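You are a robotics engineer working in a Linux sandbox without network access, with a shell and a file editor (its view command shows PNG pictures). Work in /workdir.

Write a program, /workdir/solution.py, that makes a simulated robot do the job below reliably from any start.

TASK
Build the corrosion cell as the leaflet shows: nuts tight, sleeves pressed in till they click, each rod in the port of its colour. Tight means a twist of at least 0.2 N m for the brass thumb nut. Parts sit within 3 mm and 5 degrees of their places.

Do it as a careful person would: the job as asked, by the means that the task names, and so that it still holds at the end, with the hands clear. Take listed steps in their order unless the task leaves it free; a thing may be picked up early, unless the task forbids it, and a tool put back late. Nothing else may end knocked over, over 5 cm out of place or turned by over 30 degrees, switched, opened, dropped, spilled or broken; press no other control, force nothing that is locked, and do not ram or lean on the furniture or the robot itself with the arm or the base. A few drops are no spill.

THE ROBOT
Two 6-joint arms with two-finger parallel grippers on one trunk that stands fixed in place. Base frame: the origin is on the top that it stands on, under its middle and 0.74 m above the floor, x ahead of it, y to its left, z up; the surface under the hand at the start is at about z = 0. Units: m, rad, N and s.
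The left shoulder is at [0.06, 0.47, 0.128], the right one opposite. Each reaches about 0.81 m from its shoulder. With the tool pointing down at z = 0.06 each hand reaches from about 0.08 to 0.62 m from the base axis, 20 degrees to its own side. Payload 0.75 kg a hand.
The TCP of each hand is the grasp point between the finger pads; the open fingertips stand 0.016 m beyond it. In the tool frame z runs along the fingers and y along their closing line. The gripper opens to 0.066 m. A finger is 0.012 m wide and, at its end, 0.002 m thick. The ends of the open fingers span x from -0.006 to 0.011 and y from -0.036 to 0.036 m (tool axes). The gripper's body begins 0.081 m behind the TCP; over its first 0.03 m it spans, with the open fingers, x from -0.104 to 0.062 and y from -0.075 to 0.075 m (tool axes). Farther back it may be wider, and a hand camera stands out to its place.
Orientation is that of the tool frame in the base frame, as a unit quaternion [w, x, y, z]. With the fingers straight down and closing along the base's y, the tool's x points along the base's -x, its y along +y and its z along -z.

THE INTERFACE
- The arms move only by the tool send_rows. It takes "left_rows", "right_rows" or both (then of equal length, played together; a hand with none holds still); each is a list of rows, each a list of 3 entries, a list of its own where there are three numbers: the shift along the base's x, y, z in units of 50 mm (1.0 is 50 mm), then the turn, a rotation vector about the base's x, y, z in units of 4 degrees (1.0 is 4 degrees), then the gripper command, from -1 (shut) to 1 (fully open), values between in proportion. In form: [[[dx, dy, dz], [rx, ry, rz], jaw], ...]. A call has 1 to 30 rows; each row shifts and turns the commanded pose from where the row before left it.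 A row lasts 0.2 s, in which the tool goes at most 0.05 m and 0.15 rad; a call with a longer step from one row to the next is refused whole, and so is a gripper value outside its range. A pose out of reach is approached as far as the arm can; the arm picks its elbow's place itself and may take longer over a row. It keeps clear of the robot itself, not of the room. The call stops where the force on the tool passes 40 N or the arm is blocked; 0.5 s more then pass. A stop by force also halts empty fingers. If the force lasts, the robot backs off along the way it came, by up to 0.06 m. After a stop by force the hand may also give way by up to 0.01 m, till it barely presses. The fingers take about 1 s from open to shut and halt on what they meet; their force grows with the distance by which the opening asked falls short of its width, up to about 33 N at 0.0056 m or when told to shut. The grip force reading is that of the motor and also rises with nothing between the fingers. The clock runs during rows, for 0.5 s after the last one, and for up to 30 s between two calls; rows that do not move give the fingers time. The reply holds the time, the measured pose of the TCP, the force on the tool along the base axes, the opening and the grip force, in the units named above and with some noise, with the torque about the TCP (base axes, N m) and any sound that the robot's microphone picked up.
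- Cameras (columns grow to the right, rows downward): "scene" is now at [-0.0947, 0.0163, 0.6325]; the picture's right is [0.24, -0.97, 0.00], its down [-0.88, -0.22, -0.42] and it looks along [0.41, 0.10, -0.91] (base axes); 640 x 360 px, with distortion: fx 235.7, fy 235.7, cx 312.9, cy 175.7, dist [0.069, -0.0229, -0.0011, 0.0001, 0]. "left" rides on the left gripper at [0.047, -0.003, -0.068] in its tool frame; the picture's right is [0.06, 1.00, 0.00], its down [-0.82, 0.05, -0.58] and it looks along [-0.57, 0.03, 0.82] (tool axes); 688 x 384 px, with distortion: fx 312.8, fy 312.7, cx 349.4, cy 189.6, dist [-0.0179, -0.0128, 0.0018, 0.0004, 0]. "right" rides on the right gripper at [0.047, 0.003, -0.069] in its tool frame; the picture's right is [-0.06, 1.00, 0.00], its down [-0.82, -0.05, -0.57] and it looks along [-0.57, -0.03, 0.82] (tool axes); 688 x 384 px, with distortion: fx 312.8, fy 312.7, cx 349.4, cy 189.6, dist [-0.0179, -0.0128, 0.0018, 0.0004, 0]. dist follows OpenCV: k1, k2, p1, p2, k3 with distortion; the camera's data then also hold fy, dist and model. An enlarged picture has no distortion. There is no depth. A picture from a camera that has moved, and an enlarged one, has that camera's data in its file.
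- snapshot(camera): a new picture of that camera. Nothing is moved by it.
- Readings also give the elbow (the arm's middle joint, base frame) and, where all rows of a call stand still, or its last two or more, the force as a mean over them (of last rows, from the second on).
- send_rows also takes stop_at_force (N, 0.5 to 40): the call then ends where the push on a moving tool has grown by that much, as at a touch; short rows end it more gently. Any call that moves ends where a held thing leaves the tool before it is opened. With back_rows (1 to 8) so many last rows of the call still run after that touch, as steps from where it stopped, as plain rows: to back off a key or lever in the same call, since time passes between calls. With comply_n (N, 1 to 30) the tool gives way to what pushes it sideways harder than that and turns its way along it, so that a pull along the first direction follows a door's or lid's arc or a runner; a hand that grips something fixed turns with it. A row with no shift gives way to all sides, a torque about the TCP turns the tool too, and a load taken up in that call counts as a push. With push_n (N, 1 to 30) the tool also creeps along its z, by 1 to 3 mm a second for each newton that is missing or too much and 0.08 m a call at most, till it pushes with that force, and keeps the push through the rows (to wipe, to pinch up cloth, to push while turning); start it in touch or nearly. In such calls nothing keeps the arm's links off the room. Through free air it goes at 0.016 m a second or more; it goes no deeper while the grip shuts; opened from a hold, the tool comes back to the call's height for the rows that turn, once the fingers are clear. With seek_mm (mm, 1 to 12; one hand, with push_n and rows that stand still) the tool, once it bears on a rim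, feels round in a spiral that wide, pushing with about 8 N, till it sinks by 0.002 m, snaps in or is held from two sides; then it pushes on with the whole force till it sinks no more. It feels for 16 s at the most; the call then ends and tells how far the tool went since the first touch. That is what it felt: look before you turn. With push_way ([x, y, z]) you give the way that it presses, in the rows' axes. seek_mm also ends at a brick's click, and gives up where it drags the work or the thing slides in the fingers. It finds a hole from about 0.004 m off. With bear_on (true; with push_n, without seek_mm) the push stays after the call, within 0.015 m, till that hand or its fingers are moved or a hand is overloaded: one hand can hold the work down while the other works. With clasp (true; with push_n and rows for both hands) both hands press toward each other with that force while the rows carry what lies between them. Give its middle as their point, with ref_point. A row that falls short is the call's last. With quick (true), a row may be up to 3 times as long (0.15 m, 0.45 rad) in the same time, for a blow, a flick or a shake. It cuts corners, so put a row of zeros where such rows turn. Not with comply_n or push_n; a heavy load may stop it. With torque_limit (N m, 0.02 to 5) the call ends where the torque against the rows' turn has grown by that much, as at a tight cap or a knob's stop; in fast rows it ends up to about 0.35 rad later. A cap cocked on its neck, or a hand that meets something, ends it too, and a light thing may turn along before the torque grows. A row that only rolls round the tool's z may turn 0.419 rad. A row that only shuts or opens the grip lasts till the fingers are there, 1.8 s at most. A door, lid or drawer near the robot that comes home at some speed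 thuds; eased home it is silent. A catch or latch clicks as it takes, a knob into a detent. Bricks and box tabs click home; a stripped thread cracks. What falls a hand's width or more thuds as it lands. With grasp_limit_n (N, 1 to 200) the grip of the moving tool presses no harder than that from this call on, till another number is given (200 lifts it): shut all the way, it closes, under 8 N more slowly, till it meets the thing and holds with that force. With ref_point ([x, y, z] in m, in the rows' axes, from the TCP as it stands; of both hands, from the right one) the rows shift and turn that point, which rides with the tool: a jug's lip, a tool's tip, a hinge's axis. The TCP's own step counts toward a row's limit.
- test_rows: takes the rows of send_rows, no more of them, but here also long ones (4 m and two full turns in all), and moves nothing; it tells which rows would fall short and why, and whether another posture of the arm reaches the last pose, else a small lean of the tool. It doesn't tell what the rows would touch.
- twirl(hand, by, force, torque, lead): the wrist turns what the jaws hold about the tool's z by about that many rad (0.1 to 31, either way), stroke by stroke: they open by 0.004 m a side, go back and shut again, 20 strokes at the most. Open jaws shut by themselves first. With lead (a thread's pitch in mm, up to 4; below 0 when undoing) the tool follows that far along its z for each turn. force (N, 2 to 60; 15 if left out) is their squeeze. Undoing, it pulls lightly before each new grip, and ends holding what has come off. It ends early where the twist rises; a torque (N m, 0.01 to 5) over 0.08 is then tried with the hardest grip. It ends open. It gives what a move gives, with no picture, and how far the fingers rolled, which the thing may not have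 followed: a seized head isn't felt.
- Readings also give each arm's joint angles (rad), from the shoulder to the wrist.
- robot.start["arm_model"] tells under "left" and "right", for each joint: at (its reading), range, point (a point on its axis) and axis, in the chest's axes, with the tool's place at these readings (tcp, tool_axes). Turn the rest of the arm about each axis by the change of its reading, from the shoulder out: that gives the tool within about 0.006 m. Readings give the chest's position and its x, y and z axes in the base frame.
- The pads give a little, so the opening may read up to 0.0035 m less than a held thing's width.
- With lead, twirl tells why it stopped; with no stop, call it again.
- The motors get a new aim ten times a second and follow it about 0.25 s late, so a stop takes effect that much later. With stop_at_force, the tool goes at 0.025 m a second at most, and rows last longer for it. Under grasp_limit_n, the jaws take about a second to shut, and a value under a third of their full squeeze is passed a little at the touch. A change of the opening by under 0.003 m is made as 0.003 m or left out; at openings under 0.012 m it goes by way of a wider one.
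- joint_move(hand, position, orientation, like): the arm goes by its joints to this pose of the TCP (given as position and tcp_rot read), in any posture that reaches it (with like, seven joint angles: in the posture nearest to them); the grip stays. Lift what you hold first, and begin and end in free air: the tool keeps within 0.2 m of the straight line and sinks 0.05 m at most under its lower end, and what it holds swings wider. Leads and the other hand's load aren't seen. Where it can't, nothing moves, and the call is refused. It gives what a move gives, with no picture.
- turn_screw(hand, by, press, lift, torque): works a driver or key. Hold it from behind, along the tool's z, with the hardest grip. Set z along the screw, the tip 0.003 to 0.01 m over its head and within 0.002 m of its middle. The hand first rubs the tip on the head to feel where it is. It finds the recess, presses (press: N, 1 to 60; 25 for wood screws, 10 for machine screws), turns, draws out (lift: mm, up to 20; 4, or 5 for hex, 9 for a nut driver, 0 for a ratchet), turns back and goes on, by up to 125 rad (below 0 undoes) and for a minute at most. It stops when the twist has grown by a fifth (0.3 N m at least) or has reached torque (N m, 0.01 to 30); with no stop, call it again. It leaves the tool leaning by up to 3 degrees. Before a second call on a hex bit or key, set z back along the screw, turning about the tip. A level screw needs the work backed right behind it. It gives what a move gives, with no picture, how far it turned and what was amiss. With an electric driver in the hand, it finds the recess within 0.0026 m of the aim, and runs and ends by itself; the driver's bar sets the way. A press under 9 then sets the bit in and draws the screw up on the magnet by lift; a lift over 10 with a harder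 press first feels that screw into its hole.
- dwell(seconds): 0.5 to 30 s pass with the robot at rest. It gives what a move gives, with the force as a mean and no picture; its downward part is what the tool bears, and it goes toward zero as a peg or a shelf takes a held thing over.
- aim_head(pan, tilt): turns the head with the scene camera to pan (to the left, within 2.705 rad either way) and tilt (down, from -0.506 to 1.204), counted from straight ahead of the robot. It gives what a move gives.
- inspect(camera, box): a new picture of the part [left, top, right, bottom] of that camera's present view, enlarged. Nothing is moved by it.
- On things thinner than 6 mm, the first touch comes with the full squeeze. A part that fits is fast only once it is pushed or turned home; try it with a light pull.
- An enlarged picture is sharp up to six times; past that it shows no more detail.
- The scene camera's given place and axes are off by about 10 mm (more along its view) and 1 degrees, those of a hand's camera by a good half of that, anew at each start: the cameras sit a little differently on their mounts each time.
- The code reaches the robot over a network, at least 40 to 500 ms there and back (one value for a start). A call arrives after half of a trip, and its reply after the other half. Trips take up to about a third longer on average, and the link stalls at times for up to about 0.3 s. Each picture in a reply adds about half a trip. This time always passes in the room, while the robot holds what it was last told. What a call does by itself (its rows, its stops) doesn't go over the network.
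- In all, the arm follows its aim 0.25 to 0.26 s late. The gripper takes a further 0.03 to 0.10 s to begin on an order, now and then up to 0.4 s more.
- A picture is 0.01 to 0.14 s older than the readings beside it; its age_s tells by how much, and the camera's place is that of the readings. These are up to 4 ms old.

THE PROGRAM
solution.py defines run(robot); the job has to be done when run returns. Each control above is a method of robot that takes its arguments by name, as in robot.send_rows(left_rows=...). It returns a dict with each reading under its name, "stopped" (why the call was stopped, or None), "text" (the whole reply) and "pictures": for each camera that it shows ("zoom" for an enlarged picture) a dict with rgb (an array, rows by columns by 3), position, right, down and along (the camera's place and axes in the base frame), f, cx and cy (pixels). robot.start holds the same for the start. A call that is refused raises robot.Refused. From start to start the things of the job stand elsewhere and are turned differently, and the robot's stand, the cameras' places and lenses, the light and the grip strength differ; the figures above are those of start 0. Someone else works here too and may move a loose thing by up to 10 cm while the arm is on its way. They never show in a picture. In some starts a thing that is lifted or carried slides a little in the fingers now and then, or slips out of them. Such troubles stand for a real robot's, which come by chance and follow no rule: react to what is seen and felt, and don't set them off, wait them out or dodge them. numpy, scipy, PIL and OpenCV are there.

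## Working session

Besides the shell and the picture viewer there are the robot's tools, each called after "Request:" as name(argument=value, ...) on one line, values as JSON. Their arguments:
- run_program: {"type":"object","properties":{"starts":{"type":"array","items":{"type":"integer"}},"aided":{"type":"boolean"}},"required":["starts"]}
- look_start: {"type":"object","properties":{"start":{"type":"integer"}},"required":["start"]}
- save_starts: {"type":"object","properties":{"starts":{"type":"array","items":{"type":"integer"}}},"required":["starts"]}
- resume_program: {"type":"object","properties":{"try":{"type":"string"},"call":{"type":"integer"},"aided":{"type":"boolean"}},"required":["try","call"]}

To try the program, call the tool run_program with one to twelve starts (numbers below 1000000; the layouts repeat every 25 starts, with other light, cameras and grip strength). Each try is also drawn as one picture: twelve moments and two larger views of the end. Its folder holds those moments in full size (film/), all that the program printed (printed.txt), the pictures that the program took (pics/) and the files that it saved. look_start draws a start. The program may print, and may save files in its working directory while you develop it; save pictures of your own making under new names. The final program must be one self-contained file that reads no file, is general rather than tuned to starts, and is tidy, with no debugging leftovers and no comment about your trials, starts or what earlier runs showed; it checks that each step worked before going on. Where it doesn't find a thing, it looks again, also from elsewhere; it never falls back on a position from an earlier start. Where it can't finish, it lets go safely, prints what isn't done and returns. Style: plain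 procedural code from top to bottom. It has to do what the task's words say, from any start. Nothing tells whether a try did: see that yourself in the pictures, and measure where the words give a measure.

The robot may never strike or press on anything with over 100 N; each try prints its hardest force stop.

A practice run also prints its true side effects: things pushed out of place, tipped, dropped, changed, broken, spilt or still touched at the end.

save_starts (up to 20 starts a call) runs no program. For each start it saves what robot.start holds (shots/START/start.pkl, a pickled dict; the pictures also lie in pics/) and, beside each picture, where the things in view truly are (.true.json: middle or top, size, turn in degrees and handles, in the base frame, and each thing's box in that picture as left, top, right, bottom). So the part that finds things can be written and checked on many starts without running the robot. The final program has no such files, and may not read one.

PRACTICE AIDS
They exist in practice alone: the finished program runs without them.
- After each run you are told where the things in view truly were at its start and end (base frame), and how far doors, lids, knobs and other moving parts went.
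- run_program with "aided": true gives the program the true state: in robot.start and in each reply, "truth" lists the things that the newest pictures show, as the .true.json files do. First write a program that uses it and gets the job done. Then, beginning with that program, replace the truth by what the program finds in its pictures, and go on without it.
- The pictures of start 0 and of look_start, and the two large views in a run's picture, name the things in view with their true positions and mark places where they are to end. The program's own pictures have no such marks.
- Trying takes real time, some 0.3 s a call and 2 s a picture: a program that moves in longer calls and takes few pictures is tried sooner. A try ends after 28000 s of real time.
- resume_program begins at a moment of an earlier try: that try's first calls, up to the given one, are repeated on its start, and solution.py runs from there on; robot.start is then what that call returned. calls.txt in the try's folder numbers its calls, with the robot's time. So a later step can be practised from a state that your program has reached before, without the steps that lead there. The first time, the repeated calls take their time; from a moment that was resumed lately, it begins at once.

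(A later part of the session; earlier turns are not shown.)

Request:
run_program(starts=[124,149,274,299,286,120,121,122,123,70,71,72])

```text
start 124: the program ran to its end; ended at 3035 s after 1541 calls; force stops 0; side effects: none; picture: runs/074_start124/film.png
truly, at the start (base frame, m): cell stand middle [0.358, 0.002, 0.06], turned -92.0 degrees; glass jar middle [0.151, 0.08, 0.041], turned 5.0 degrees; orange rim gasket middle [0.366, 0.177, 0.006], turned 12.0 degrees; white cell lid middle [0.335, 0.407, 0.014], turned -81.0 degrees; green specimen rod middle [0.461, -0.306, 0.077], turned -89.0 degrees; purple gas tube middle [0.463, -0.398, 0.068], turned -89.0 degrees; red graphite rod middle [0.46, -0.168, 0.068], turned -89.0 degrees; red graphite rod middle [0.462, -0.352, 0.068], turned -89.0 degrees; blue reference electrode middle [0.461, -0.26, 0.068], turned -89.0 degrees; yellow temperature probe middle [0.46, -0.214, 0.068], turned -89.0 degrees; brass thumb nut middle [0.564, -0.235, 0.008], turned 26.0 degrees; brass thumb nut middle [0.128, -0.137, 0.008], turned -155.0 degrees; brass thumb nut middle [0.266, -0.176, 0.008], turned 170.0 degrees; black port sleeve middle [0.477, -0.018, 0.012], turned 116.0 degrees; black port sleeve middle [0.301, -0.43, 0.012], turned -22.0 degrees; black port sleeve middle [0.381, -0.176, 0.012], turned 87.0 degrees
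truly, at the end (base frame, m): cell stand middle [0.359, 0.003, 0.06], turned -91.0 degrees; glass jar middle [0.359, 0.003, 0.05], turned 47.0 degrees; white cell lid middle [0.359, 0.003, 0.108], turned -91.0 degrees; green specimen rod middle [0.359, 0.003, 0.101], turned 53.0 degrees; purple gas tube middle [0.463, -0.398, 0.068], turned -89.0 degrees; red graphite rod middle [0.46, -0.168, 0.068], turned -93.0 degrees; red graphite rod middle [0.463, -0.352, 0.068], turned -86.0 degrees; blue reference electrode middle [0.461, -0.26, 0.068], turned -89.0 degrees; yellow temperature probe middle [0.46, -0.214, 0.068], turned -89.0 degrees; brass thumb nut middle [0.321, -0.049, 0.111], turned -143.0 degrees; brass thumb nut middle [0.322, 0.057, 0.111], turned -175.0 degrees; brass thumb nut middle [0.424, 0.002, 0.111], turned -66.0 degrees; black port sleeve middle [0.332, 0.023, 0.107], turned 41.0 degrees; black port sleeve middle [0.368, -0.029, 0.107], turned -78.0 degrees; black port sleeve middle [0.331, -0.016, 0.107], turned 154.0 degrees; black port sleeve middle [0.391, 0.002, 0.107], turned -73.0 degrees
Trouble: the left arm was stopped on its way: stopped in row 6 (left hand): the held thing left the tool; the commanded pose is now the measured one
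Trouble: no hand can bring the jar to its place
Trouble: no hand can bring the jar to its place
Trouble: no hand can bring the jar to its place
Trouble: no hand can bring the jar to its place
Trouble: no hand can bring the jar to its place
Trouble: the jar is not where it was
Trouble: the jar is not where it was
Trouble: the jar is not where it was
Trouble: the left hand does not get to its place
Trouble: the red rod does not enter its seat
Trouble: the red rod does not enter its seat
Trouble: the lid is not where it was
Trouble: the red rod does not enter its seat
Trouble: the red rod does not enter its seat
Trouble: the red rod does not enter its seat
Trouble: the lid is not where it was
Trouble: the lid is not where it was
Trouble: the lid is not where it was
Trouble: the lid is not where it was
Stopped: a step failed 10 times
Not done: red rod not in place, red rod not in place, yellow rod not in place, blue rod not in place, purple rod not in place
calls 1541 clock 3035 real 5599

start 149: the program ran to its end; ended at 1966 s after 1014 calls; force stops 0; side effects: none; picture: runs/074_start149/film.png
truly, at the start (base frame, m): cell stand middle [0.358, 0.002, 0.06], turned -92.0 degrees; glass jar middle [0.151, 0.08, 0.041], turned 5.0 degrees; orange rim gasket middle [0.366, 0.177, 0.006], turned 12.0 degrees; white cell lid middle [0.335, 0.407, 0.014], turned -81.0 degrees; green specimen rod middle [0.461, -0.306, 0.077], turned -89.0 degrees; purple gas tube middle [0.463, -0.398, 0.068], turned -89.0 degrees; red graphite rod middle [0.46, -0.168, 0.068], turned -89.0 degrees; red graphite rod middle [0.462, -0.352, 0.068], turned -89.0 degrees; blue reference electrode middle [0.461, -0.26, 0.068], turned -89.0 degrees; yellow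 temperature probe middle [0.46, -0.214, 0.068], turned -89.0 degrees; brass thumb nut middle [0.564, -0.235, 0.008], turned 26.0 degrees; brass thumb nut middle [0.128, -0.137, 0.008], turned -155.0 degrees; brass thumb nut middle [0.266, -0.176, 0.008], turned 170.0 degrees; black port sleeve middle [0.477, -0.018, 0.012], turned 116.0 degrees; black port sleeve middle [0.301, -0.43, 0.012], turned -22.0 degrees; black port sleeve middle [0.381, -0.176, 0.012], turned 87.0 degrees
truly, at the end (base frame, m): cell stand middle [0.358, 0.004, 0.06], turned -91.0 degrees; glass jar middle [0.358, 0.004, 0.05], turned 38.0 degrees; white cell lid middle [0.359, 0.004, 0.108], turned -91.0 degrees; green specimen rod middle [0.359, 0.004, 0.101], turned 53.0 degrees; purple gas tube middle [0.391, 0.003, 0.092], turned 28.0 degrees; red graphite rod middle [0.368, -0.028, 0.092], turned -102.0 degrees; red graphite rod middle [0.369, 0.034, 0.092], turned 41.0 degrees; blue reference electrode middle [0.333, 0.024, 0.092], turned -103.0 degrees; yellow temperature probe middle [0.332, -0.015, 0.092], turned -161.0 degrees; brass thumb nut middle [0.32, -0.049, 0.111], turned -41.0 degrees; brass thumb nut middle [0.322, 0.057, 0.111], turned -97.0 degrees; brass thumb nut middle [0.423, 0.002, 0.111], turned -132.0 degrees; black port sleeve middle [0.332, 0.024, 0.107], turned 41.0 degrees; black port sleeve middle [0.331, -0.015, 0.107], turned -5.0 degrees; black port sleeve middle [0.368, -0.028, 0.107], turned -130.0 degrees; black port sleeve middle [0.392, 0.003, 0.107], turned -75.0 degrees
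Trouble: the left arm was stopped on its way: stopped in row 6 (left hand): the held thing left the tool; the commanded pose is now the measured one
Trouble: the left arm was stopped on its way: stopped in row 7 (left hand): the held thing left the tool; the commanded pose is now the measured one
The cell is built.
calls 1014 clock 1966 real 3060

start 274: the program ran to its end; ended at 1975 s after 948 calls; force stops 0; side effects: none; picture: runs/074_start274/film.png
truly, at the start (base frame, m): cell stand middle [0.358, 0.002, 0.06], turned -92.0 degrees; glass jar middle [0.151, 0.08, 0.041], turned 5.0 degrees; orange rim gasket middle [0.366, 0.177, 0.006], turned 12.0 degrees; white cell lid middle [0.335, 0.407, 0.014], turned -81.0 degrees; green specimen rod middle [0.462, -0.306, 0.077], turned -89.0 degrees; purple gas tube middle [0.463, -0.398, 0.068], turned -89.0 degrees; red graphite rod middle [0.46, -0.168, 0.068], turned -89.0 degrees; red graphite rod middle [0.462, -0.352, 0.068], turned -89.0 degrees; blue reference electrode middle [0.461, -0.26, 0.068], turned -89.0 degrees; yellow temperature probe middle [0.46, -0.214, 0.068], turned -89.0 degrees; brass thumb nut middle [0.564, -0.235, 0.008], turned 26.0 degrees; brass thumb nut middle [0.128, -0.136, 0.008], turned -155.0 degrees; brass thumb nut middle [0.266, -0.176, 0.008], turned 171.0 degrees; black port sleeve middle [0.477, -0.018, 0.012], turned 116.0 degrees; black port sleeve middle [0.301, -0.43, 0.012], turned -22.0 degrees; black port sleeve middle [0.381, -0.176, 0.012], turned 87.0 degrees
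truly, at the end (base frame, m): cell stand middle [0.359, 0.002, 0.06], turned -92.0 degrees; glass jar middle [0.358, 0.002, 0.05], turned 69.0 degrees; white cell lid middle [0.359, 0.002, 0.108], turned -92.0 degrees; green specimen rod middle [0.359, 0.002, 0.101], turned 53.0 degrees; purple gas tube middle [0.391, 0.001, 0.092], turned 29.0 degrees; red graphite rod middle [0.37, 0.033, 0.092], turned 47.0 degrees; red graphite rod middle [0.368, -0.03, 0.092], turned 68.0 degrees; blue reference electrode middle [0.333, 0.022, 0.092], turned -97.0 degrees; yellow temperature probe middle [0.331, -0.016, 0.092], turned -158.0 degrees; brass thumb nut middle [0.32, -0.05, 0.111], turned -40.0 degrees; brass thumb nut middle [0.323, 0.057, 0.111], turned -178.0 degrees; brass thumb nut middle [0.424, 0.0, 0.111], turned -43.0 degrees; black port sleeve middle [0.332, 0.022, 0.107], turned 42.0 degrees; black port sleeve middle [0.359, 0.002, 0.125], turned 30.0 degrees; black port sleeve middle [0.368, -0.03, 0.107], turned -120.0 degrees; black port sleeve middle [0.392, 0.001, 0.107], turned -83.0 degrees
The cell is built.
calls 948 clock 1975 real 2996

start 299: the program ran to its end; ended at 1058 s after 510 calls; force stops 0; side effects: none; picture: runs/074_start299/film.png
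truly, at the start (base frame, m): cell stand middle [0.358, 0.002, 0.06], turned -92.0 degrees; glass jar middle [0.151, 0.08, 0.041], turned 5.0 degrees; orange rim gasket middle [0.366, 0.177, 0.006], turned 12.0 degrees; white cell lid middle [0.335, 0.407, 0.014], turned -81.0 degrees; green specimen rod middle [0.462, -0.306, 0.077], turned -89.0 degrees; purple gas tube middle [0.463, -0.398, 0.068], turned -89.0 degrees; red graphite rod middle [0.46, -0.168, 0.068], turned -89.0 degrees; red graphite rod middle [0.462, -0.352, 0.068], turned -89.0 degrees; blue reference electrode middle [0.461, -0.26, 0.068], turned -89.0 degrees; yellow temperature probe middle [0.46, -0.214, 0.068], turned -89.0 degrees; brass thumb nut middle [0.564, -0.235, 0.008], turned 26.0 degrees; brass thumb nut middle [0.128, -0.136, 0.008], turned -155.0 degrees; brass thumb nut middle [0.266, -0.176, 0.008], turned 171.0 degrees; black port sleeve middle [0.477, -0.018, 0.012], turned 116.0 degrees; black port sleeve middle [0.301, -0.43, 0.012], turned -22.0 degrees; black port sleeve middle [0.381, -0.176, 0.012], turned 87.0 degrees
truly, at the end (base frame, m): cell stand middle [0.359, 0.002, 0.06], turned -92.0 degrees; glass jar middle [0.359, 0.003, 0.05], turned 75.0 degrees; white cell lid middle [0.359, 0.002, 0.108], turned -92.0 degrees; green specimen rod middle [0.462, -0.306, 0.077], turned -89.0 degrees; purple gas tube middle [0.463, -0.398, 0.068], turned -89.0 degrees; red graphite rod middle [0.46, -0.168, 0.068], turned -89.0 degrees; red graphite rod middle [0.462, -0.352, 0.068], turned -89.0 degrees; blue reference electrode middle [0.461, -0.26, 0.068], turned -89.0 degrees; yellow temperature probe middle [0.46, -0.214, 0.068], turned -89.0 degrees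; brass thumb nut middle [0.32, -0.05, 0.119], turned 92.0 degrees; brass thumb nut middle [0.324, 0.057, 0.113], turned -104.0 degrees; brass thumb nut middle [0.387, 0.003, 0.112], turned 169.0 degrees; black port sleeve middle [0.219, 0.006, 0.012], turned 105.0 degrees; black port sleeve middle [0.301, -0.43, 0.012], turned -22.0 degrees; black port sleeve middle [0.381, -0.176, 0.012], turned 87.0 degrees; black port sleeve middle [0.369, -0.413, 0.012], turned -111.0 degrees
Trouble: the hand has drifted off a nut's axis
Trouble: the fingers lost a nut
Trouble: the fingers lost a nut
Trouble: the fingers lost a nut
Trouble: the fingers lost a nut
Trouble: the fingers lost a nut
Trouble: the fingers lost a nut
Trouble: the fingers lost a nut
Trouble: the fingers lost a nut
Trouble: the fingers lost a nut
Stopped: a step failed 10 times
Not done: nut not fast, nut not fast, nut not fast, sleeve not in place, sleeve not in place, sleeve not in place, sleeve not in place, sleeve not in place, sleeve not in place, green rod not in place, red rod not in place, red rod not in place, yellow rod not in place, blue rod not in place, purple rod not in place
calls 510 clock 1058 real 1749

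start 286: the program ran to its end; ended at 1831 s after 997 calls; force stops 0; side effects: none; picture: runs/074_start286/film.png
truly, at the start (base frame, m): cell stand middle [0.252, -0.006, 0.06], turned -93.0 degrees; glass jar middle [0.172, 0.195, 0.041], turned -63.0 degrees; orange rim gasket middle [0.359, 0.194, 0.006], turned -93.0 degrees; white cell lid middle [0.359, 0.36, 0.014], turned 80.0 degrees; green specimen rod middle [0.393, -0.292, 0.077], turned -87.0 degrees; purple gas tube middle [0.397, -0.384, 0.068], turned -87.0 degrees; red graphite rod middle [0.386, -0.154, 0.068], turned -87.0 degrees; red graphite rod middle [0.395, -0.338, 0.068], turned -87.0 degrees; blue reference electrode middle [0.391, -0.246, 0.068], turned -87.0 degrees; yellow temperature probe middle [0.388, -0.2, 0.068], turned -87.0 degrees; brass thumb nut middle [0.369, -0.47, 0.008], turned 104.0 degrees; brass thumb nut middle [0.234, -0.201, 0.008], turned -105.0 degrees; brass thumb nut middle [0.125, -0.032, 0.008], turned -28.0 degrees; black port sleeve middle [0.265, -0.141, 0.012], turned 36.0 degrees; black port sleeve middle [0.395, 0.016, 0.012], turned -8.0 degrees; black port sleeve middle [0.393, -0.102, 0.012], turned -71.0 degrees
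truly, at the end (base frame, m): cell stand middle [0.252, -0.007, 0.06], turned -95.0 degrees; glass jar middle [0.252, -0.008, 0.05], turned -62.0 degrees; white cell lid middle [0.252, -0.007, 0.108], turned -95.0 degrees; green specimen rod middle [0.252, -0.007, 0.101], turned -97.0 degrees; purple gas tube middle [0.285, -0.01, 0.092], turned 33.0 degrees; red graphite rod middle [0.265, 0.024, 0.092], turned -110.0 degrees; red graphite rod middle [0.259, -0.039, 0.092], turned 76.0 degrees; blue reference electrode middle [0.227, 0.015, 0.092], turned -140.0 degrees; yellow temperature probe middle [0.224, -0.024, 0.092], turned -146.0 degrees; brass thumb nut middle [0.21, -0.057, 0.111], turned -83.0 degrees; brass thumb nut middle [0.317, -0.013, 0.111], turned -109.0 degrees; brass thumb nut middle [0.219, 0.049, 0.111], turned -18.0 degrees; black port sleeve middle [0.227, 0.015, 0.107], turned 72.0 degrees; black port sleeve middle [0.264, 0.023, 0.107], turned -139.0 degrees; black port sleeve middle [0.284, -0.01, 0.107], turned -134.0 degrees; black port sleeve middle [0.259, -0.039, 0.107], turned -56.0 degrees
Trouble: the lid is not where it was
Trouble: the jar is not where it was
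Trouble: the right arm was stopped on its way: stopped in row 6 (right hand): the held thing left the tool; the commanded pose is now the measured one
The cell is built.
calls 997 clock 1831 real 3006

start 120: the program ran to its end; ended at 1705 s after 830 calls; force stops 0; side effects: none; picture: runs/074_start120/film.png
truly, at the start (base frame, m): cell stand middle [0.229, 0.003, 0.06], turned -88.0 degrees; glass jar middle [0.243, 0.158, 0.041], turned -79.0 degrees; orange rim gasket middle [0.375, 0.165, 0.006], turned -90.0 degrees; white cell lid middle [0.325, 0.358, 0.014], turned 40.0 degrees; green specimen rod middle [0.401, -0.315, 0.077], turned -85.0 degrees; purple gas tube middle [0.409, -0.407, 0.068], turned -85.0 degrees; red graphite rod middle [0.389, -0.178, 0.068], turned -85.0 degrees; red graphite rod middle [0.405, -0.361, 0.068], turned -85.0 degrees; blue reference electrode middle [0.397, -0.269, 0.068], turned -85.0 degrees; yellow temperature probe middle [0.393, -0.223, 0.068], turned -85.0 degrees; brass thumb nut middle [0.385, -0.119, 0.008], turned 142.0 degrees; brass thumb nut middle [0.227, -0.156, 0.008], turned -153.0 degrees; brass thumb nut middle [0.21, -0.31, 0.008], turned -40.0 degrees; black port sleeve middle [0.183, -0.25, 0.012], turned 61.0 degrees; black port sleeve middle [0.285, -0.448, 0.012], turned -87.0 degrees; black port sleeve middle [0.095, -0.192, 0.012], turned 165.0 degrees
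truly, at the end (base frame, m): cell stand middle [0.229, 0.003, 0.06], turned -88.0 degrees; glass jar middle [0.229, 0.003, 0.05], turned -50.0 degrees; orange rim gasket middle [0.229, 0.003, 0.088], turned -58.0 degrees; white cell lid middle [0.229, 0.003, 0.108], turned -88.0 degrees; green specimen rod middle [0.229, 0.004, 0.101], turned -92.0 degrees; purple gas tube middle [0.263, 0.005, 0.092], turned 40.0 degrees; red graphite rod middle [0.239, 0.035, 0.092], turned -100.0 degrees; red graphite rod middle [0.241, -0.027, 0.092], turned 73.0 degrees; blue reference electrode middle [0.202, 0.021, 0.092], turned -116.0 degrees; yellow temperature probe middle [0.204, -0.017, 0.092], turned -136.0 degrees; brass thumb nut middle [0.19, 0.055, 0.111], turned 58.0 degrees; brass thumb nut middle [0.294, 0.006, 0.111], turned -77.0 degrees; brass thumb nut middle [0.194, -0.051, 0.111], turned -67.0 degrees; black port sleeve middle [0.202, 0.022, 0.107], turned 114.0 degrees; black port sleeve middle [0.203, -0.017, 0.107], turned -10.0 degrees; black port sleeve middle [0.23, 0.003, 0.125], turned 153.0 degrees
The cell is built.
calls 830 clock 1704 real 2691

start 121: the program ran to its end; ended at 1602 s after 857 calls; force stops 0; side effects: none; picture: runs/074_start121/film.png
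truly, at the start (base frame, m): cell stand middle [0.207, -0.081, 0.06], turned 151.0 degrees; glass jar middle [0.206, 0.125, 0.041], turned 99.0 degrees; orange rim gasket middle [0.369, 0.129, 0.006], turned -87.0 degrees; white cell lid middle [0.304, 0.327, 0.014], turned -80.0 degrees; green specimen rod middle [0.451, -0.296, 0.077], turned -92.0 degrees; purple gas tube middle [0.448, -0.388, 0.068], turned -92.0 degrees; red graphite rod middle [0.456, -0.158, 0.068], turned -92.0 degrees; red graphite rod middle [0.449, -0.342, 0.068], turned -92.0 degrees; blue reference electrode middle [0.453, -0.25, 0.068], turned -92.0 degrees; yellow temperature probe middle [0.454, -0.204, 0.068], turned -92.0 degrees; brass thumb nut middle [0.399, -0.015, 0.008], turned -123.0 degrees; brass thumb nut middle [0.222, -0.249, 0.008], turned 149.0 degrees; brass thumb nut middle [0.333, -0.249, 0.008], turned 92.0 degrees; black port sleeve middle [0.362, -0.415, 0.012], turned -86.0 degrees; black port sleeve middle [0.366, -0.144, 0.012], turned 31.0 degrees; black port sleeve middle [0.298, -0.316, 0.012], turned -151.0 degrees
truly, at the end (base frame, m): cell stand middle [0.207, -0.081, 0.06], turned 150.0 degrees; glass jar middle [0.207, -0.081, 0.05], turned 12.0 degrees; orange rim gasket middle [0.207, -0.081, 0.088], turned -64.0 degrees; white cell lid middle [0.207, -0.082, 0.108], turned 150.0 degrees; green specimen rod middle [0.207, -0.082, 0.101], turned -109.0 degrees; purple gas tube middle [0.191, -0.11, 0.092], turned -43.0 degrees; red graphite rod middle [0.23, -0.106, 0.092], turned -78.0 degrees; red graphite rod middle [0.175, -0.075, 0.092], turned 2.0 degrees; blue reference electrode middle [0.238, -0.068, 0.092], turned 87.0 degrees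; yellow temperature probe middle [0.204, -0.048, 0.092], turned 122.0 degrees; brass thumb nut middle [0.18, -0.022, 0.111], turned -157.0 degrees; brass thumb nut middle [0.175, -0.138, 0.111], turned 115.0 degrees; brass thumb nut middle [0.272, -0.075, 0.111], turned 110.0 degrees; black port sleeve middle [0.238, -0.068, 0.107], turned -27.0 degrees; black port sleeve middle [0.191, -0.11, 0.107], turned -100.0 degrees; black port sleeve middle [0.204, -0.049, 0.107], turned -93.0 degrees
Trouble: the nut is not where it was
The cell is built.
calls 857 clock 1602 real 2776

start 122: the program ran to its end; ended at 1600 s after 844 calls; force stops 0; side effects: none; picture: runs/074_start122/film.png
truly, at the start (base frame, m): cell stand middle [0.228, -0.056, 0.06], turned 3.0 degrees; glass jar middle [0.24, 0.099, 0.041], turned -84.0 degrees; orange rim gasket middle [0.384, 0.152, 0.006], turned -84.0 degrees; white cell lid middle [0.211, 0.328, 0.014], turned -2.0 degrees; green specimen rod middle [0.418, -0.27, 0.077], turned -89.0 degrees; purple gas tube middle [0.42, -0.362, 0.068], turned -89.0 degrees; red graphite rod middle [0.416, -0.132, 0.068], turned -89.0 degrees; red graphite rod middle [0.419, -0.316, 0.068], turned -89.0 degrees; blue reference electrode middle [0.418, -0.224, 0.068], turned -89.0 degrees; yellow temperature probe middle [0.417, -0.178, 0.068], turned -89.0 degrees; brass thumb nut middle [0.266, -0.306, 0.008], turned -145.0 degrees; brass thumb nut middle [0.083, -0.099, 0.008], turned -159.0 degrees; brass thumb nut middle [0.274, -0.526, 0.008], turned 72.0 degrees; black port sleeve middle [0.26, -0.247, 0.012], turned -134.0 degrees; black port sleeve middle [0.342, -0.409, 0.012], turned -29.0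 degrees; black port sleeve middle [0.429, -0.414, 0.012], turned -34.0 degrees
truly, at the end (base frame, m): cell stand middle [0.228, -0.056, 0.06], turned 2.0 degrees; glass jar middle [0.228, -0.056, 0.05], turned -135.0 degrees; white cell lid middle [0.228, -0.056, 0.108], turned 2.0 degrees; green specimen rod middle [0.228, -0.055, 0.101], turned -90.0 degrees; purple gas tube middle [0.227, -0.022, 0.092], turned -35.0 degrees; red graphite rod middle [0.259, -0.044, 0.092], turned -154.0 degrees; red graphite rod middle [0.196, -0.047, 0.092], turned -170.0 degrees; blue reference electrode middle [0.21, -0.083, 0.092], turned -80.0 degrees; yellow temperature probe middle [0.248, -0.081, 0.092], turned -65.0 degrees; brass thumb nut middle [0.177, -0.095, 0.111], turned -100.0 degrees; brass thumb nut middle [0.226, 0.009, 0.111], turned 161.0 degrees; brass thumb nut middle [0.283, -0.091, 0.111], turned 144.0 degrees; black port sleeve middle [0.21, -0.083, 0.107], turned -116.0 degrees; black port sleeve middle [0.196, -0.047, 0.107], turned 116.0 degrees; black port sleeve middle [0.248, -0.081, 0.107], turned -170.0 degrees; black port sleeve middle [0.259, -0.044, 0.107], turned -175.0 degrees
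The cell is built.
calls 844 clock 1600 real 2791

start 123: the program ran to its end; ended at 1724 s after 953 calls; force stops 0; side effects: none; picture: runs/074_start123/film.png
truly, at the start (base frame, m): cell stand middle [0.327, 0.007, 0.06], turned 85.0 degrees; glass jar middle [0.122, 0.148, 0.041], turned 121.0 degrees; orange rim gasket middle [0.142, 0.292, 0.006], turned 5.0 degrees; white cell lid middle [0.402, 0.386, 0.014], turned 82.0 degrees; green specimen rod middle [0.376, -0.301, 0.077], turned -94.0 degrees; purple gas tube middle [0.371, -0.393, 0.068], turned -94.0 degrees; red graphite rod middle [0.385, -0.164, 0.068], turned -94.0 degrees; red graphite rod middle [0.373, -0.347, 0.068], turned -94.0 degrees; blue reference electrode middle [0.379, -0.255, 0.068], turned -94.0 degrees; yellow temperature probe middle [0.382, -0.209, 0.068], turned -94.0 degrees; brass thumb nut middle [0.204, -0.105, 0.008], turned 99.0 degrees; brass thumb nut middle [0.582, -0.323, 0.008], turned -149.0 degrees; brass thumb nut middle [0.222, -0.458, 0.008], turned -52.0 degrees; black port sleeve middle [0.292, -0.382, 0.012], turned -16.0 degrees; black port sleeve middle [0.193, -0.296, 0.012], turned -137.0 degrees; black port sleeve middle [0.208, 0.012, 0.012], turned -52.0 degrees
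truly, at the end (base frame, m): cell stand middle [0.325, 0.008, 0.06], turned 83.0 degrees; glass jar middle [0.324, 0.008, 0.05], turned -147.0 degrees; white cell lid middle [0.325, 0.008, 0.108], turned 83.0 degrees; green specimen rod middle [0.325, 0.008, 0.101], turned -110.0 degrees; purple gas tube middle [0.292, 0.012, 0.092], turned -85.0 degrees; red graphite rod middle [0.318, 0.041, 0.092], turned 91.0 degrees; red graphite rod middle [0.311, -0.022, 0.092], turned -120.0 degrees; blue reference electrode middle [0.349, -0.014, 0.092], turned -35.0 degrees; yellow temperature probe middle [0.354, 0.024, 0.092], turned -145.0 degrees; brass thumb nut middle [0.368, 0.056, 0.111], turned -114.0 degrees; brass thumb nut middle [0.26, 0.016, 0.111], turned -111.0 degrees; brass thumb nut middle [0.355, -0.05, 0.111], turned -51.0 degrees; black port sleeve middle [0.292, 0.012, 0.107], turned 18.0 degrees; black port sleeve middle [0.354, 0.024, 0.107], turned -143.0 degrees; black port sleeve middle [0.318, 0.041, 0.107], turned -94.0 degrees; black port sleeve middle [0.349, -0.015, 0.107], turned 148.0 degrees
Trouble: the lid is not where it was
Trouble: the hand has drifted off a nut's axis
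The cell is built.
calls 953 clock 1724 real 2806

start 70: the program ran to its end; ended at 1551 s after 841 calls; force stops 0; side effects: none; picture: runs/074_start70/film.png
truly, at the start (base frame, m): cell stand middle [0.229, 0.003, 0.06], turned -88.0 degrees; glass jar middle [0.243, 0.158, 0.041], turned -79.0 degrees; orange rim gasket middle [0.375, 0.165, 0.006], turned -90.0 degrees; white cell lid middle [0.325, 0.358, 0.014], turned 40.0 degrees; green specimen rod middle [0.401, -0.315, 0.077], turned -85.0 degrees; purple gas tube middle [0.409, -0.407, 0.068], turned -85.0 degrees; red graphite rod middle [0.389, -0.178, 0.068], turned -85.0 degrees; red graphite rod middle [0.405, -0.361, 0.068], turned -85.0 degrees; blue reference electrode middle [0.397, -0.269, 0.068], turned -85.0 degrees; yellow temperature probe middle [0.393, -0.223, 0.068], turned -85.0 degrees; brass thumb nut middle [0.385, -0.119, 0.008], turned 142.0 degrees; brass thumb nut middle [0.227, -0.156, 0.008], turned -153.0 degrees; brass thumb nut middle [0.21, -0.31, 0.008], turned -40.0 degrees; black port sleeve middle [0.183, -0.25, 0.012], turned 61.0 degrees; black port sleeve middle [0.285, -0.448, 0.012], turned -87.0 degrees; black port sleeve middle [0.095, -0.192, 0.012], turned 165.0 degrees
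truly, at the end (base frame, m): cell stand middle [0.229, 0.003, 0.06], turned -88.0 degrees; glass jar middle [0.228, 0.004, 0.05], turned -57.0 degrees; white cell lid middle [0.229, 0.003, 0.108], turned -89.0 degrees; green specimen rod middle [0.229, 0.003, 0.101], turned -88.0 degrees; purple gas tube middle [0.262, 0.004, 0.092], turned -93.0 degrees; red graphite rod middle [0.239, 0.035, 0.092], turned -103.0 degrees; red graphite rod middle [0.24, -0.028, 0.092], turned 78.0 degrees; blue reference electrode middle [0.202, 0.022, 0.092], turned -123.0 degrees; yellow temperature probe middle [0.203, -0.017, 0.092], turned -138.0 degrees; brass thumb nut middle [0.193, -0.052, 0.111], turned 96.0 degrees; brass thumb nut middle [0.19, 0.055, 0.111], turned -174.0 degrees; brass thumb nut middle [0.294, 0.004, 0.111], turned -70.0 degrees; black port sleeve middle [0.202, 0.022, 0.107], turned 119.0 degrees; black port sleeve middle [0.203, -0.017, 0.107], turned -11.0 degrees; black port sleeve middle [0.262, 0.004, 0.107], turned 117.0 degrees; black port sleeve middle [0.229, 0.003, 0.125], turned 160.0 degrees
Trouble: the sleeve is not where it was
The cell is built.
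calls 841 clock 1551 real 2630

start 71: the program ran to its end; ended at 1904 s after 928 calls; force stops 0; side effects: none; picture: runs/074_start71/film.png
truly, at the start (base frame, m): cell stand middle [0.207, -0.081, 0.06], turned 151.0 degrees; glass jar middle [0.206, 0.125, 0.041], turned 99.0 degrees; orange rim gasket middle [0.369, 0.129, 0.006], turned -87.0 degrees; white cell lid middle [0.304, 0.327, 0.014], turned -80.0 degrees; green specimen rod middle [0.451, -0.296, 0.077], turned -92.0 degrees; purple gas tube middle [0.448, -0.388, 0.068], turned -92.0 degrees; red graphite rod middle [0.456, -0.158, 0.068], turned -92.0 degrees; red graphite rod middle [0.449, -0.342, 0.068], turned -92.0 degrees; blue reference electrode middle [0.453, -0.25, 0.068], turned -92.0 degrees; yellow temperature probe middle [0.454, -0.204, 0.068], turned -92.0 degrees; brass thumb nut middle [0.399, -0.015, 0.008], turned -123.0 degrees; brass thumb nut middle [0.222, -0.249, 0.008], turned 149.0 degrees; brass thumb nut middle [0.333, -0.249, 0.008], turned 92.0 degrees; black port sleeve middle [0.362, -0.415, 0.012], turned -86.0 degrees; black port sleeve middle [0.366, -0.144, 0.012], turned 31.0 degrees; black port sleeve middle [0.298, -0.316, 0.012], turned -151.0 degrees
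truly, at the end (base frame, m): cell stand middle [0.207, -0.081, 0.06], turned 150.0 degrees; glass jar middle [0.206, -0.081, 0.05], turned 18.0 degrees; orange rim gasket middle [0.207, -0.081, 0.088], turned -70.0 degrees; white cell lid middle [0.207, -0.082, 0.108], turned 150.0 degrees; green specimen rod middle [0.207, -0.081, 0.101], turned -107.0 degrees; purple gas tube middle [0.191, -0.11, 0.092], turned -44.0 degrees; red graphite rod middle [0.175, -0.074, 0.092], turned -174.0 degrees; red graphite rod middle [0.229, -0.106, 0.092], turned 100.0 degrees; blue reference electrode middle [0.237, -0.068, 0.092], turned 92.0 degrees; yellow temperature probe middle [0.204, -0.048, 0.092], turned 126.0 degrees; brass thumb nut middle [0.272, -0.076, 0.111], turned -97.0 degrees; brass thumb nut middle [0.18, -0.022, 0.111], turned 99.0 degrees; brass thumb nut middle [0.175, -0.138, 0.111], turned 90.0 degrees; black port sleeve middle [0.175, -0.075, 0.107], turned 81.0 degrees; black port sleeve middle [0.191, -0.11, 0.107], turned -100.0 degrees; black port sleeve middle [0.204, -0.049, 0.107], turned -94.0 degrees
Trouble: the right arm was stopped on its way: stopped in row 7 (right hand): the held thing left the tool; the commanded pose is now the measured one
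The cell is built.
calls 928 clock 1904 real 3008

start 72: the program ran to its end; ended at 1932 s after 917 calls; force stops 0; side effects: none; picture: runs/074_start72/film.png
truly, at the start (base frame, m): cell stand middle [0.228, -0.056, 0.06], turned 3.0 degrees; glass jar middle [0.24, 0.099, 0.041], turned -84.0 degrees; orange rim gasket middle [0.384, 0.152, 0.006], turned -84.0 degrees; white cell lid middle [0.211, 0.328, 0.014], turned -2.0 degrees; green specimen rod middle [0.418, -0.27, 0.077], turned -89.0 degrees; purple gas tube middle [0.42, -0.362, 0.068], turned -89.0 degrees; red graphite rod middle [0.416, -0.132, 0.068], turned -89.0 degrees; red graphite rod middle [0.419, -0.316, 0.068], turned -89.0 degrees; blue reference electrode middle [0.418, -0.224, 0.068], turned -89.0 degrees; yellow temperature probe middle [0.417, -0.178, 0.068], turned -89.0 degrees; brass thumb nut middle [0.266, -0.306, 0.008], turned -145.0 degrees; brass thumb nut middle [0.083, -0.099, 0.008], turned -159.0 degrees; brass thumb nut middle [0.274, -0.526, 0.008], turned 72.0 degrees; black port sleeve middle [0.26, -0.247, 0.012], turned -134.0 degrees; black port sleeve middle [0.342, -0.409, 0.012], turned -29.0 degrees; black port sleeve middle [0.429, -0.414, 0.012], turned -34.0 degrees
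truly, at the end (base frame, m): cell stand middle [0.228, -0.056, 0.06], turned 2.0 degrees; glass jar middle [0.228, -0.057, 0.05], turned -127.0 degrees; orange rim gasket middle [0.229, -0.057, 0.088], turned -179.0 degrees; white cell lid middle [0.228, -0.056, 0.108], turned 2.0 degrees; green specimen rod middle [0.228, -0.056, 0.101], turned -94.0 degrees; purple gas tube middle [0.227, -0.023, 0.092], turned -30.0 degrees; red graphite rod middle [0.259, -0.044, 0.092], turned -9.0 degrees; red graphite rod middle [0.197, -0.047, 0.092], turned -169.0 degrees; blue reference electrode middle [0.21, -0.083, 0.092], turned -74.0 degrees; yellow temperature probe middle [0.248, -0.082, 0.092], turned -70.0 degrees; brass thumb nut middle [0.177, -0.095, 0.111], turned -68.0 degrees; brass thumb nut middle [0.226, 0.009, 0.111], turned -148.0 degrees; brass thumb nut middle [0.283, -0.091, 0.111], turned 97.0 degrees; black port sleeve middle [0.21, -0.083, 0.107], turned -126.0 degrees; black port sleeve middle [0.248, -0.082, 0.107], turned 106.0 degrees; black port sleeve middle [0.196, -0.047, 0.107], turned -165.0 degrees
The cell is built.
calls 917 clock 1932 real 3110
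```

```bash
cd /workdir; grep -nE "STEP|TROUBLE|PLAN" runs/074_start299/log.txt | cut -c1-170 | head -70
```

```text
1:[0|0|1] STEP clear_the_view [] 
2:[9|15|10] STEP calibrate_all [] 
76:[75|164|552] STEP make_room [] 
77:[75|164|667] PLAN NEARER right [90. 20.] 2.659822278315425 (240.0 0.0 0.0 | tilt 0.0 0.0 yaw 0.0)
87:[93|233|732] STEP install_next ['jar'] 
88:[93|233|741] PLAN jar left [280.   0.] 0.9799496843821619 0
111:[124|296|816] STEP install_next ['gasket'] 
112:[124|296|835] PLAN gasket left [300.   0.] 2.133904288536863 0
131:[154|349|903] STEP install_next ['lid'] 
132:[154|349|908] PLAN lid left [310.   5.] 1.1913914284332254 0
149:[181|398|973] STEP install_next ['nut'] 
150:[181|398|975] PLAN nut right [100. -20.] 3.49176880200403 0
171:[215|460|1058] STEP install_next ['nut'] 
172:[215|460|1066] PLAN nut left [270.  10.] 2.8837214333312082 0
206:[269|567|1218] STEP install_next ['nut'] 
207:[269|567|1225] PLAN nut right [280. -20.] 3.610658767360486 0
225:[297|621|1293] STEP run_down [] 
259:[334|710|1405] STEP run_down [] 
270:[347|737|1433] TROUBLE the hand has drifted off a nut's axis File "solution.py", line 2433, in check_centred
271:[349|740|1436] STEP run_down [] 
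282:[364|771|1467] TROUBLE the fingers lost a nut File "solution.py", line 2458, in regrip
283:[366|774|1473] STEP run_down [] 
292:[382|805|1505] TROUBLE the fingers lost a nut File "solution.py", line 2458, in regrip
293:[384|808|1508] STEP run_down [] 
302:[398|836|1535] TROUBLE the fingers lost a nut File "solution.py", line 2458, in regrip
303:[400|839|1540] STEP run_down [] 
315:[416|870|1570] TROUBLE the fingers lost a nut File "solution.py", line 2458, in regrip
316:[418|873|1575] STEP run_down [] 
328:[433|903|1604] TROUBLE the fingers lost a nut File "solution.py", line 2458, in regrip
329:[435|907|1606] STEP run_down [] 
340:[453|940|1639] TROUBLE the fingers lost a nut File "solution.py", line 2458, in regrip
341:[455|944|1643] STEP run_down [] 
355:[474|981|1679] TROUBLE the fingers lost a nut File "solution.py", line 2458, in regrip
356:[476|985|1681] STEP run_down [] 
366:[489|1012|1710] TROUBLE the fingers lost a nut File "solution.py", line 2458, in regrip
367:[491|1016|1713] STEP run_down [] 
379:[507|1048|1743] TROUBLE the fingers lost a nut File "solution.py", line 2458, in regrip
380:[507|1048|1743] STEP clear_the_hands [] 
```

```bash
cd /workdir; grep -nE "STEP|TROUBLE" runs/074_start124/log.txt | cut -c1-150 | head -120; cat my/lg.sh
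```

```text
1:[0|0|0] STEP clear_the_view [] 
2:[9|18|15] STEP calibrate_all [] 
75:[75|163|556] STEP make_room [] 
86:[94|232|728] STEP install_next ['jar'] 
96:[105|260|764] TROUBLE the left arm was stopped on its way: stopped in row 6 (left hand): the held thing left the tool; the commanded pose is now th
97:[107|263|766] STEP install_next ['jar'] 
105:[120|270|1320] TROUBLE no hand can bring the jar to its place File "solution.py", line 2317, in install_next
106:[120|270|1320] STEP install_next ['jar'] 
130:[146|363|1524] TROUBLE no hand can bring the jar to its place File "solution.py", line 2317, in install_next
131:[148|397|1540] STEP install_next ['jar'] 
139:[159|400|1797] TROUBLE no hand can bring the jar to its place File "solution.py", line 2317, in install_next
140:[159|400|1797] STEP install_next ['jar'] 
148:[169|400|2083] TROUBLE no hand can bring the jar to its place File "solution.py", line 2317, in install_next
149:[169|400|2083] STEP install_next ['jar'] 
157:[179|400|2437] TROUBLE no hand can bring the jar to its place File "solution.py", line 2317, in install_next
158:[179|400|2437] STEP install_next ['jar'] 
181:[207|562|2518] TROUBLE the jar is not where it was File "solution.py", line 1538, in locate
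182:[209|566|2520] STEP install_next ['jar'] 
208:[240|640|2603] TROUBLE the jar is not where it was File "solution.py", line 1538, in locate
209:[242|643|2605] STEP install_next ['jar'] 
231:[271|718|2685] TROUBLE the jar is not where it was File "solution.py", line 1538, in locate
232:[273|722|2687] STEP install_next ['jar'] 
268:[326|813|2789] STEP install_next ['gasket'] 
287:[354|860|2839] STEP install_next ['lid'] 
307:[385|911|2895] STEP install_next ['nut'] 
325:[411|961|2945] STEP install_next ['nut'] 
345:[437|1019|3005] STEP install_next ['nut'] 
370:[475|1090|3083] STEP run_down [] 
405:[513|1179|3178] STEP run_down [] 
409:[521|1194|3186] TROUBLE the left hand does not get to its place File "solution.py", line 1691, in close_in
410:[523|1198|3189] STEP run_down [] 
448:[566|1287|3304] STEP run_down [] 
487:[613|1392|3447] STEP snug_down [] 
501:[631|1436|3514] STEP snug_down [] 
511:[644|1462|3549] STEP snug_down [] 
527:[665|1511|3605] STEP tighten [] 
539:[680|1539|3630] STEP tighten [] 
555:[698|1570|3680] STEP tighten [] 
571:[720|1611|3727] STEP install_next ['sleeve'] 
596:[755|1663|3793] STEP install_next ['sleeve'] 
626:[792|1724|3875] STEP install_next ['sleeve'] 
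649:[820|1775|3935] STEP install_next ['sleeve'] 
674:[852|1828|4000] STEP install_next ['sleeve'] 
703:[886|1886|4078] STEP install_next ['sleeve'] 
724:[916|1939|4133] STEP press_home [] 
734:[929|1969|4168] STEP press_home [] 
742:[940|1986|4191] STEP install_next ['green rod'] 
765:[976|2049|4256] STEP install_next ['red rod'] 
801:[1025|2146|4441] TROUBLE the red rod does not enter its seat File "solution.py", line 1820, in enter
809:[1039|2173|4468] STEP install_next ['red rod'] 
846:[1089|2265|4641] TROUBLE the red rod does not enter its seat File "solution.py", line 1820, in enter
859:[1113|2305|4680] STEP install_next ['red rod'] 
869:[1126|2328|4703] TROUBLE the lid is not where it was File "solution.py", line 1538, in locate
879:[1145|2362|4735] STEP install_next ['red rod'] 
923:[1215|2477|4928] TROUBLE the red rod does not enter its seat File "solution.py", line 1820, in enter
935:[1235|2510|4959] STEP install_next ['red rod'] 
980:[1301|2626|5147] TROUBLE the red rod does not enter its seat File "solution.py", line 1820, in enter
989:[1317|2656|5175] STEP install_next ['red rod'] 
1029:[1375|2761|5350] TROUBLE the red rod does not enter its seat File "solution.py", line 1820, in enter
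1038:[1391|2790|5380] STEP install_next ['red rod'] 
1047:[1403|2810|5399] TROUBLE the lid is not where it was File "solution.py", line 1538, in locate
1056:[1418|2836|5420] STEP install_next ['red rod'] 
1069:[1442|2869|5450] TROUBLE the lid is not where it was File "solution.py", line 1538, in locate
1077:[1455|2894|5471] STEP install_next ['red rod'] 
1090:[1480|2928|5502] TROUBLE the lid is not where it was File "solution.py", line 1538, in locate
1102:[1501|2961|5533] STEP install_next ['red rod'] 
1115:[1524|2998|5571] TROUBLE the lid is not where it was File "solution.py", line 1538, in locate
1116:[1524|2998|5571] STEP clear_the_hands [] 
#!/bin/bash
# lg.sh rundir from to [pattern]  -> compact log lines between two call numbers
awk -F'[][|]' -v a=${2:-0} -v b=${3:-99999} '/^\[/{c=$2} c>=a&&c<=b' /workdir/runs/$(cd /workdir/runs; ls -d $1 2>/dev/null || ls -d $1*)/log.txt | grep -v '  spot\|  placing\|span\|torque grew' | grep -E "${4:-.}" | sed -E 's/ TRUE/ T/g; s/\| tilt/|/g; s/^\[([0-9]+)\|[0-9]+\|[0-9]+\]/\1/; s/ was \([^)]*\)//; s/ +/ /g; s/yaw //g; s/-0\.0 /0 /g; s/ 0\.0 / 0 /g' | cut -c1-${W:-170}
```

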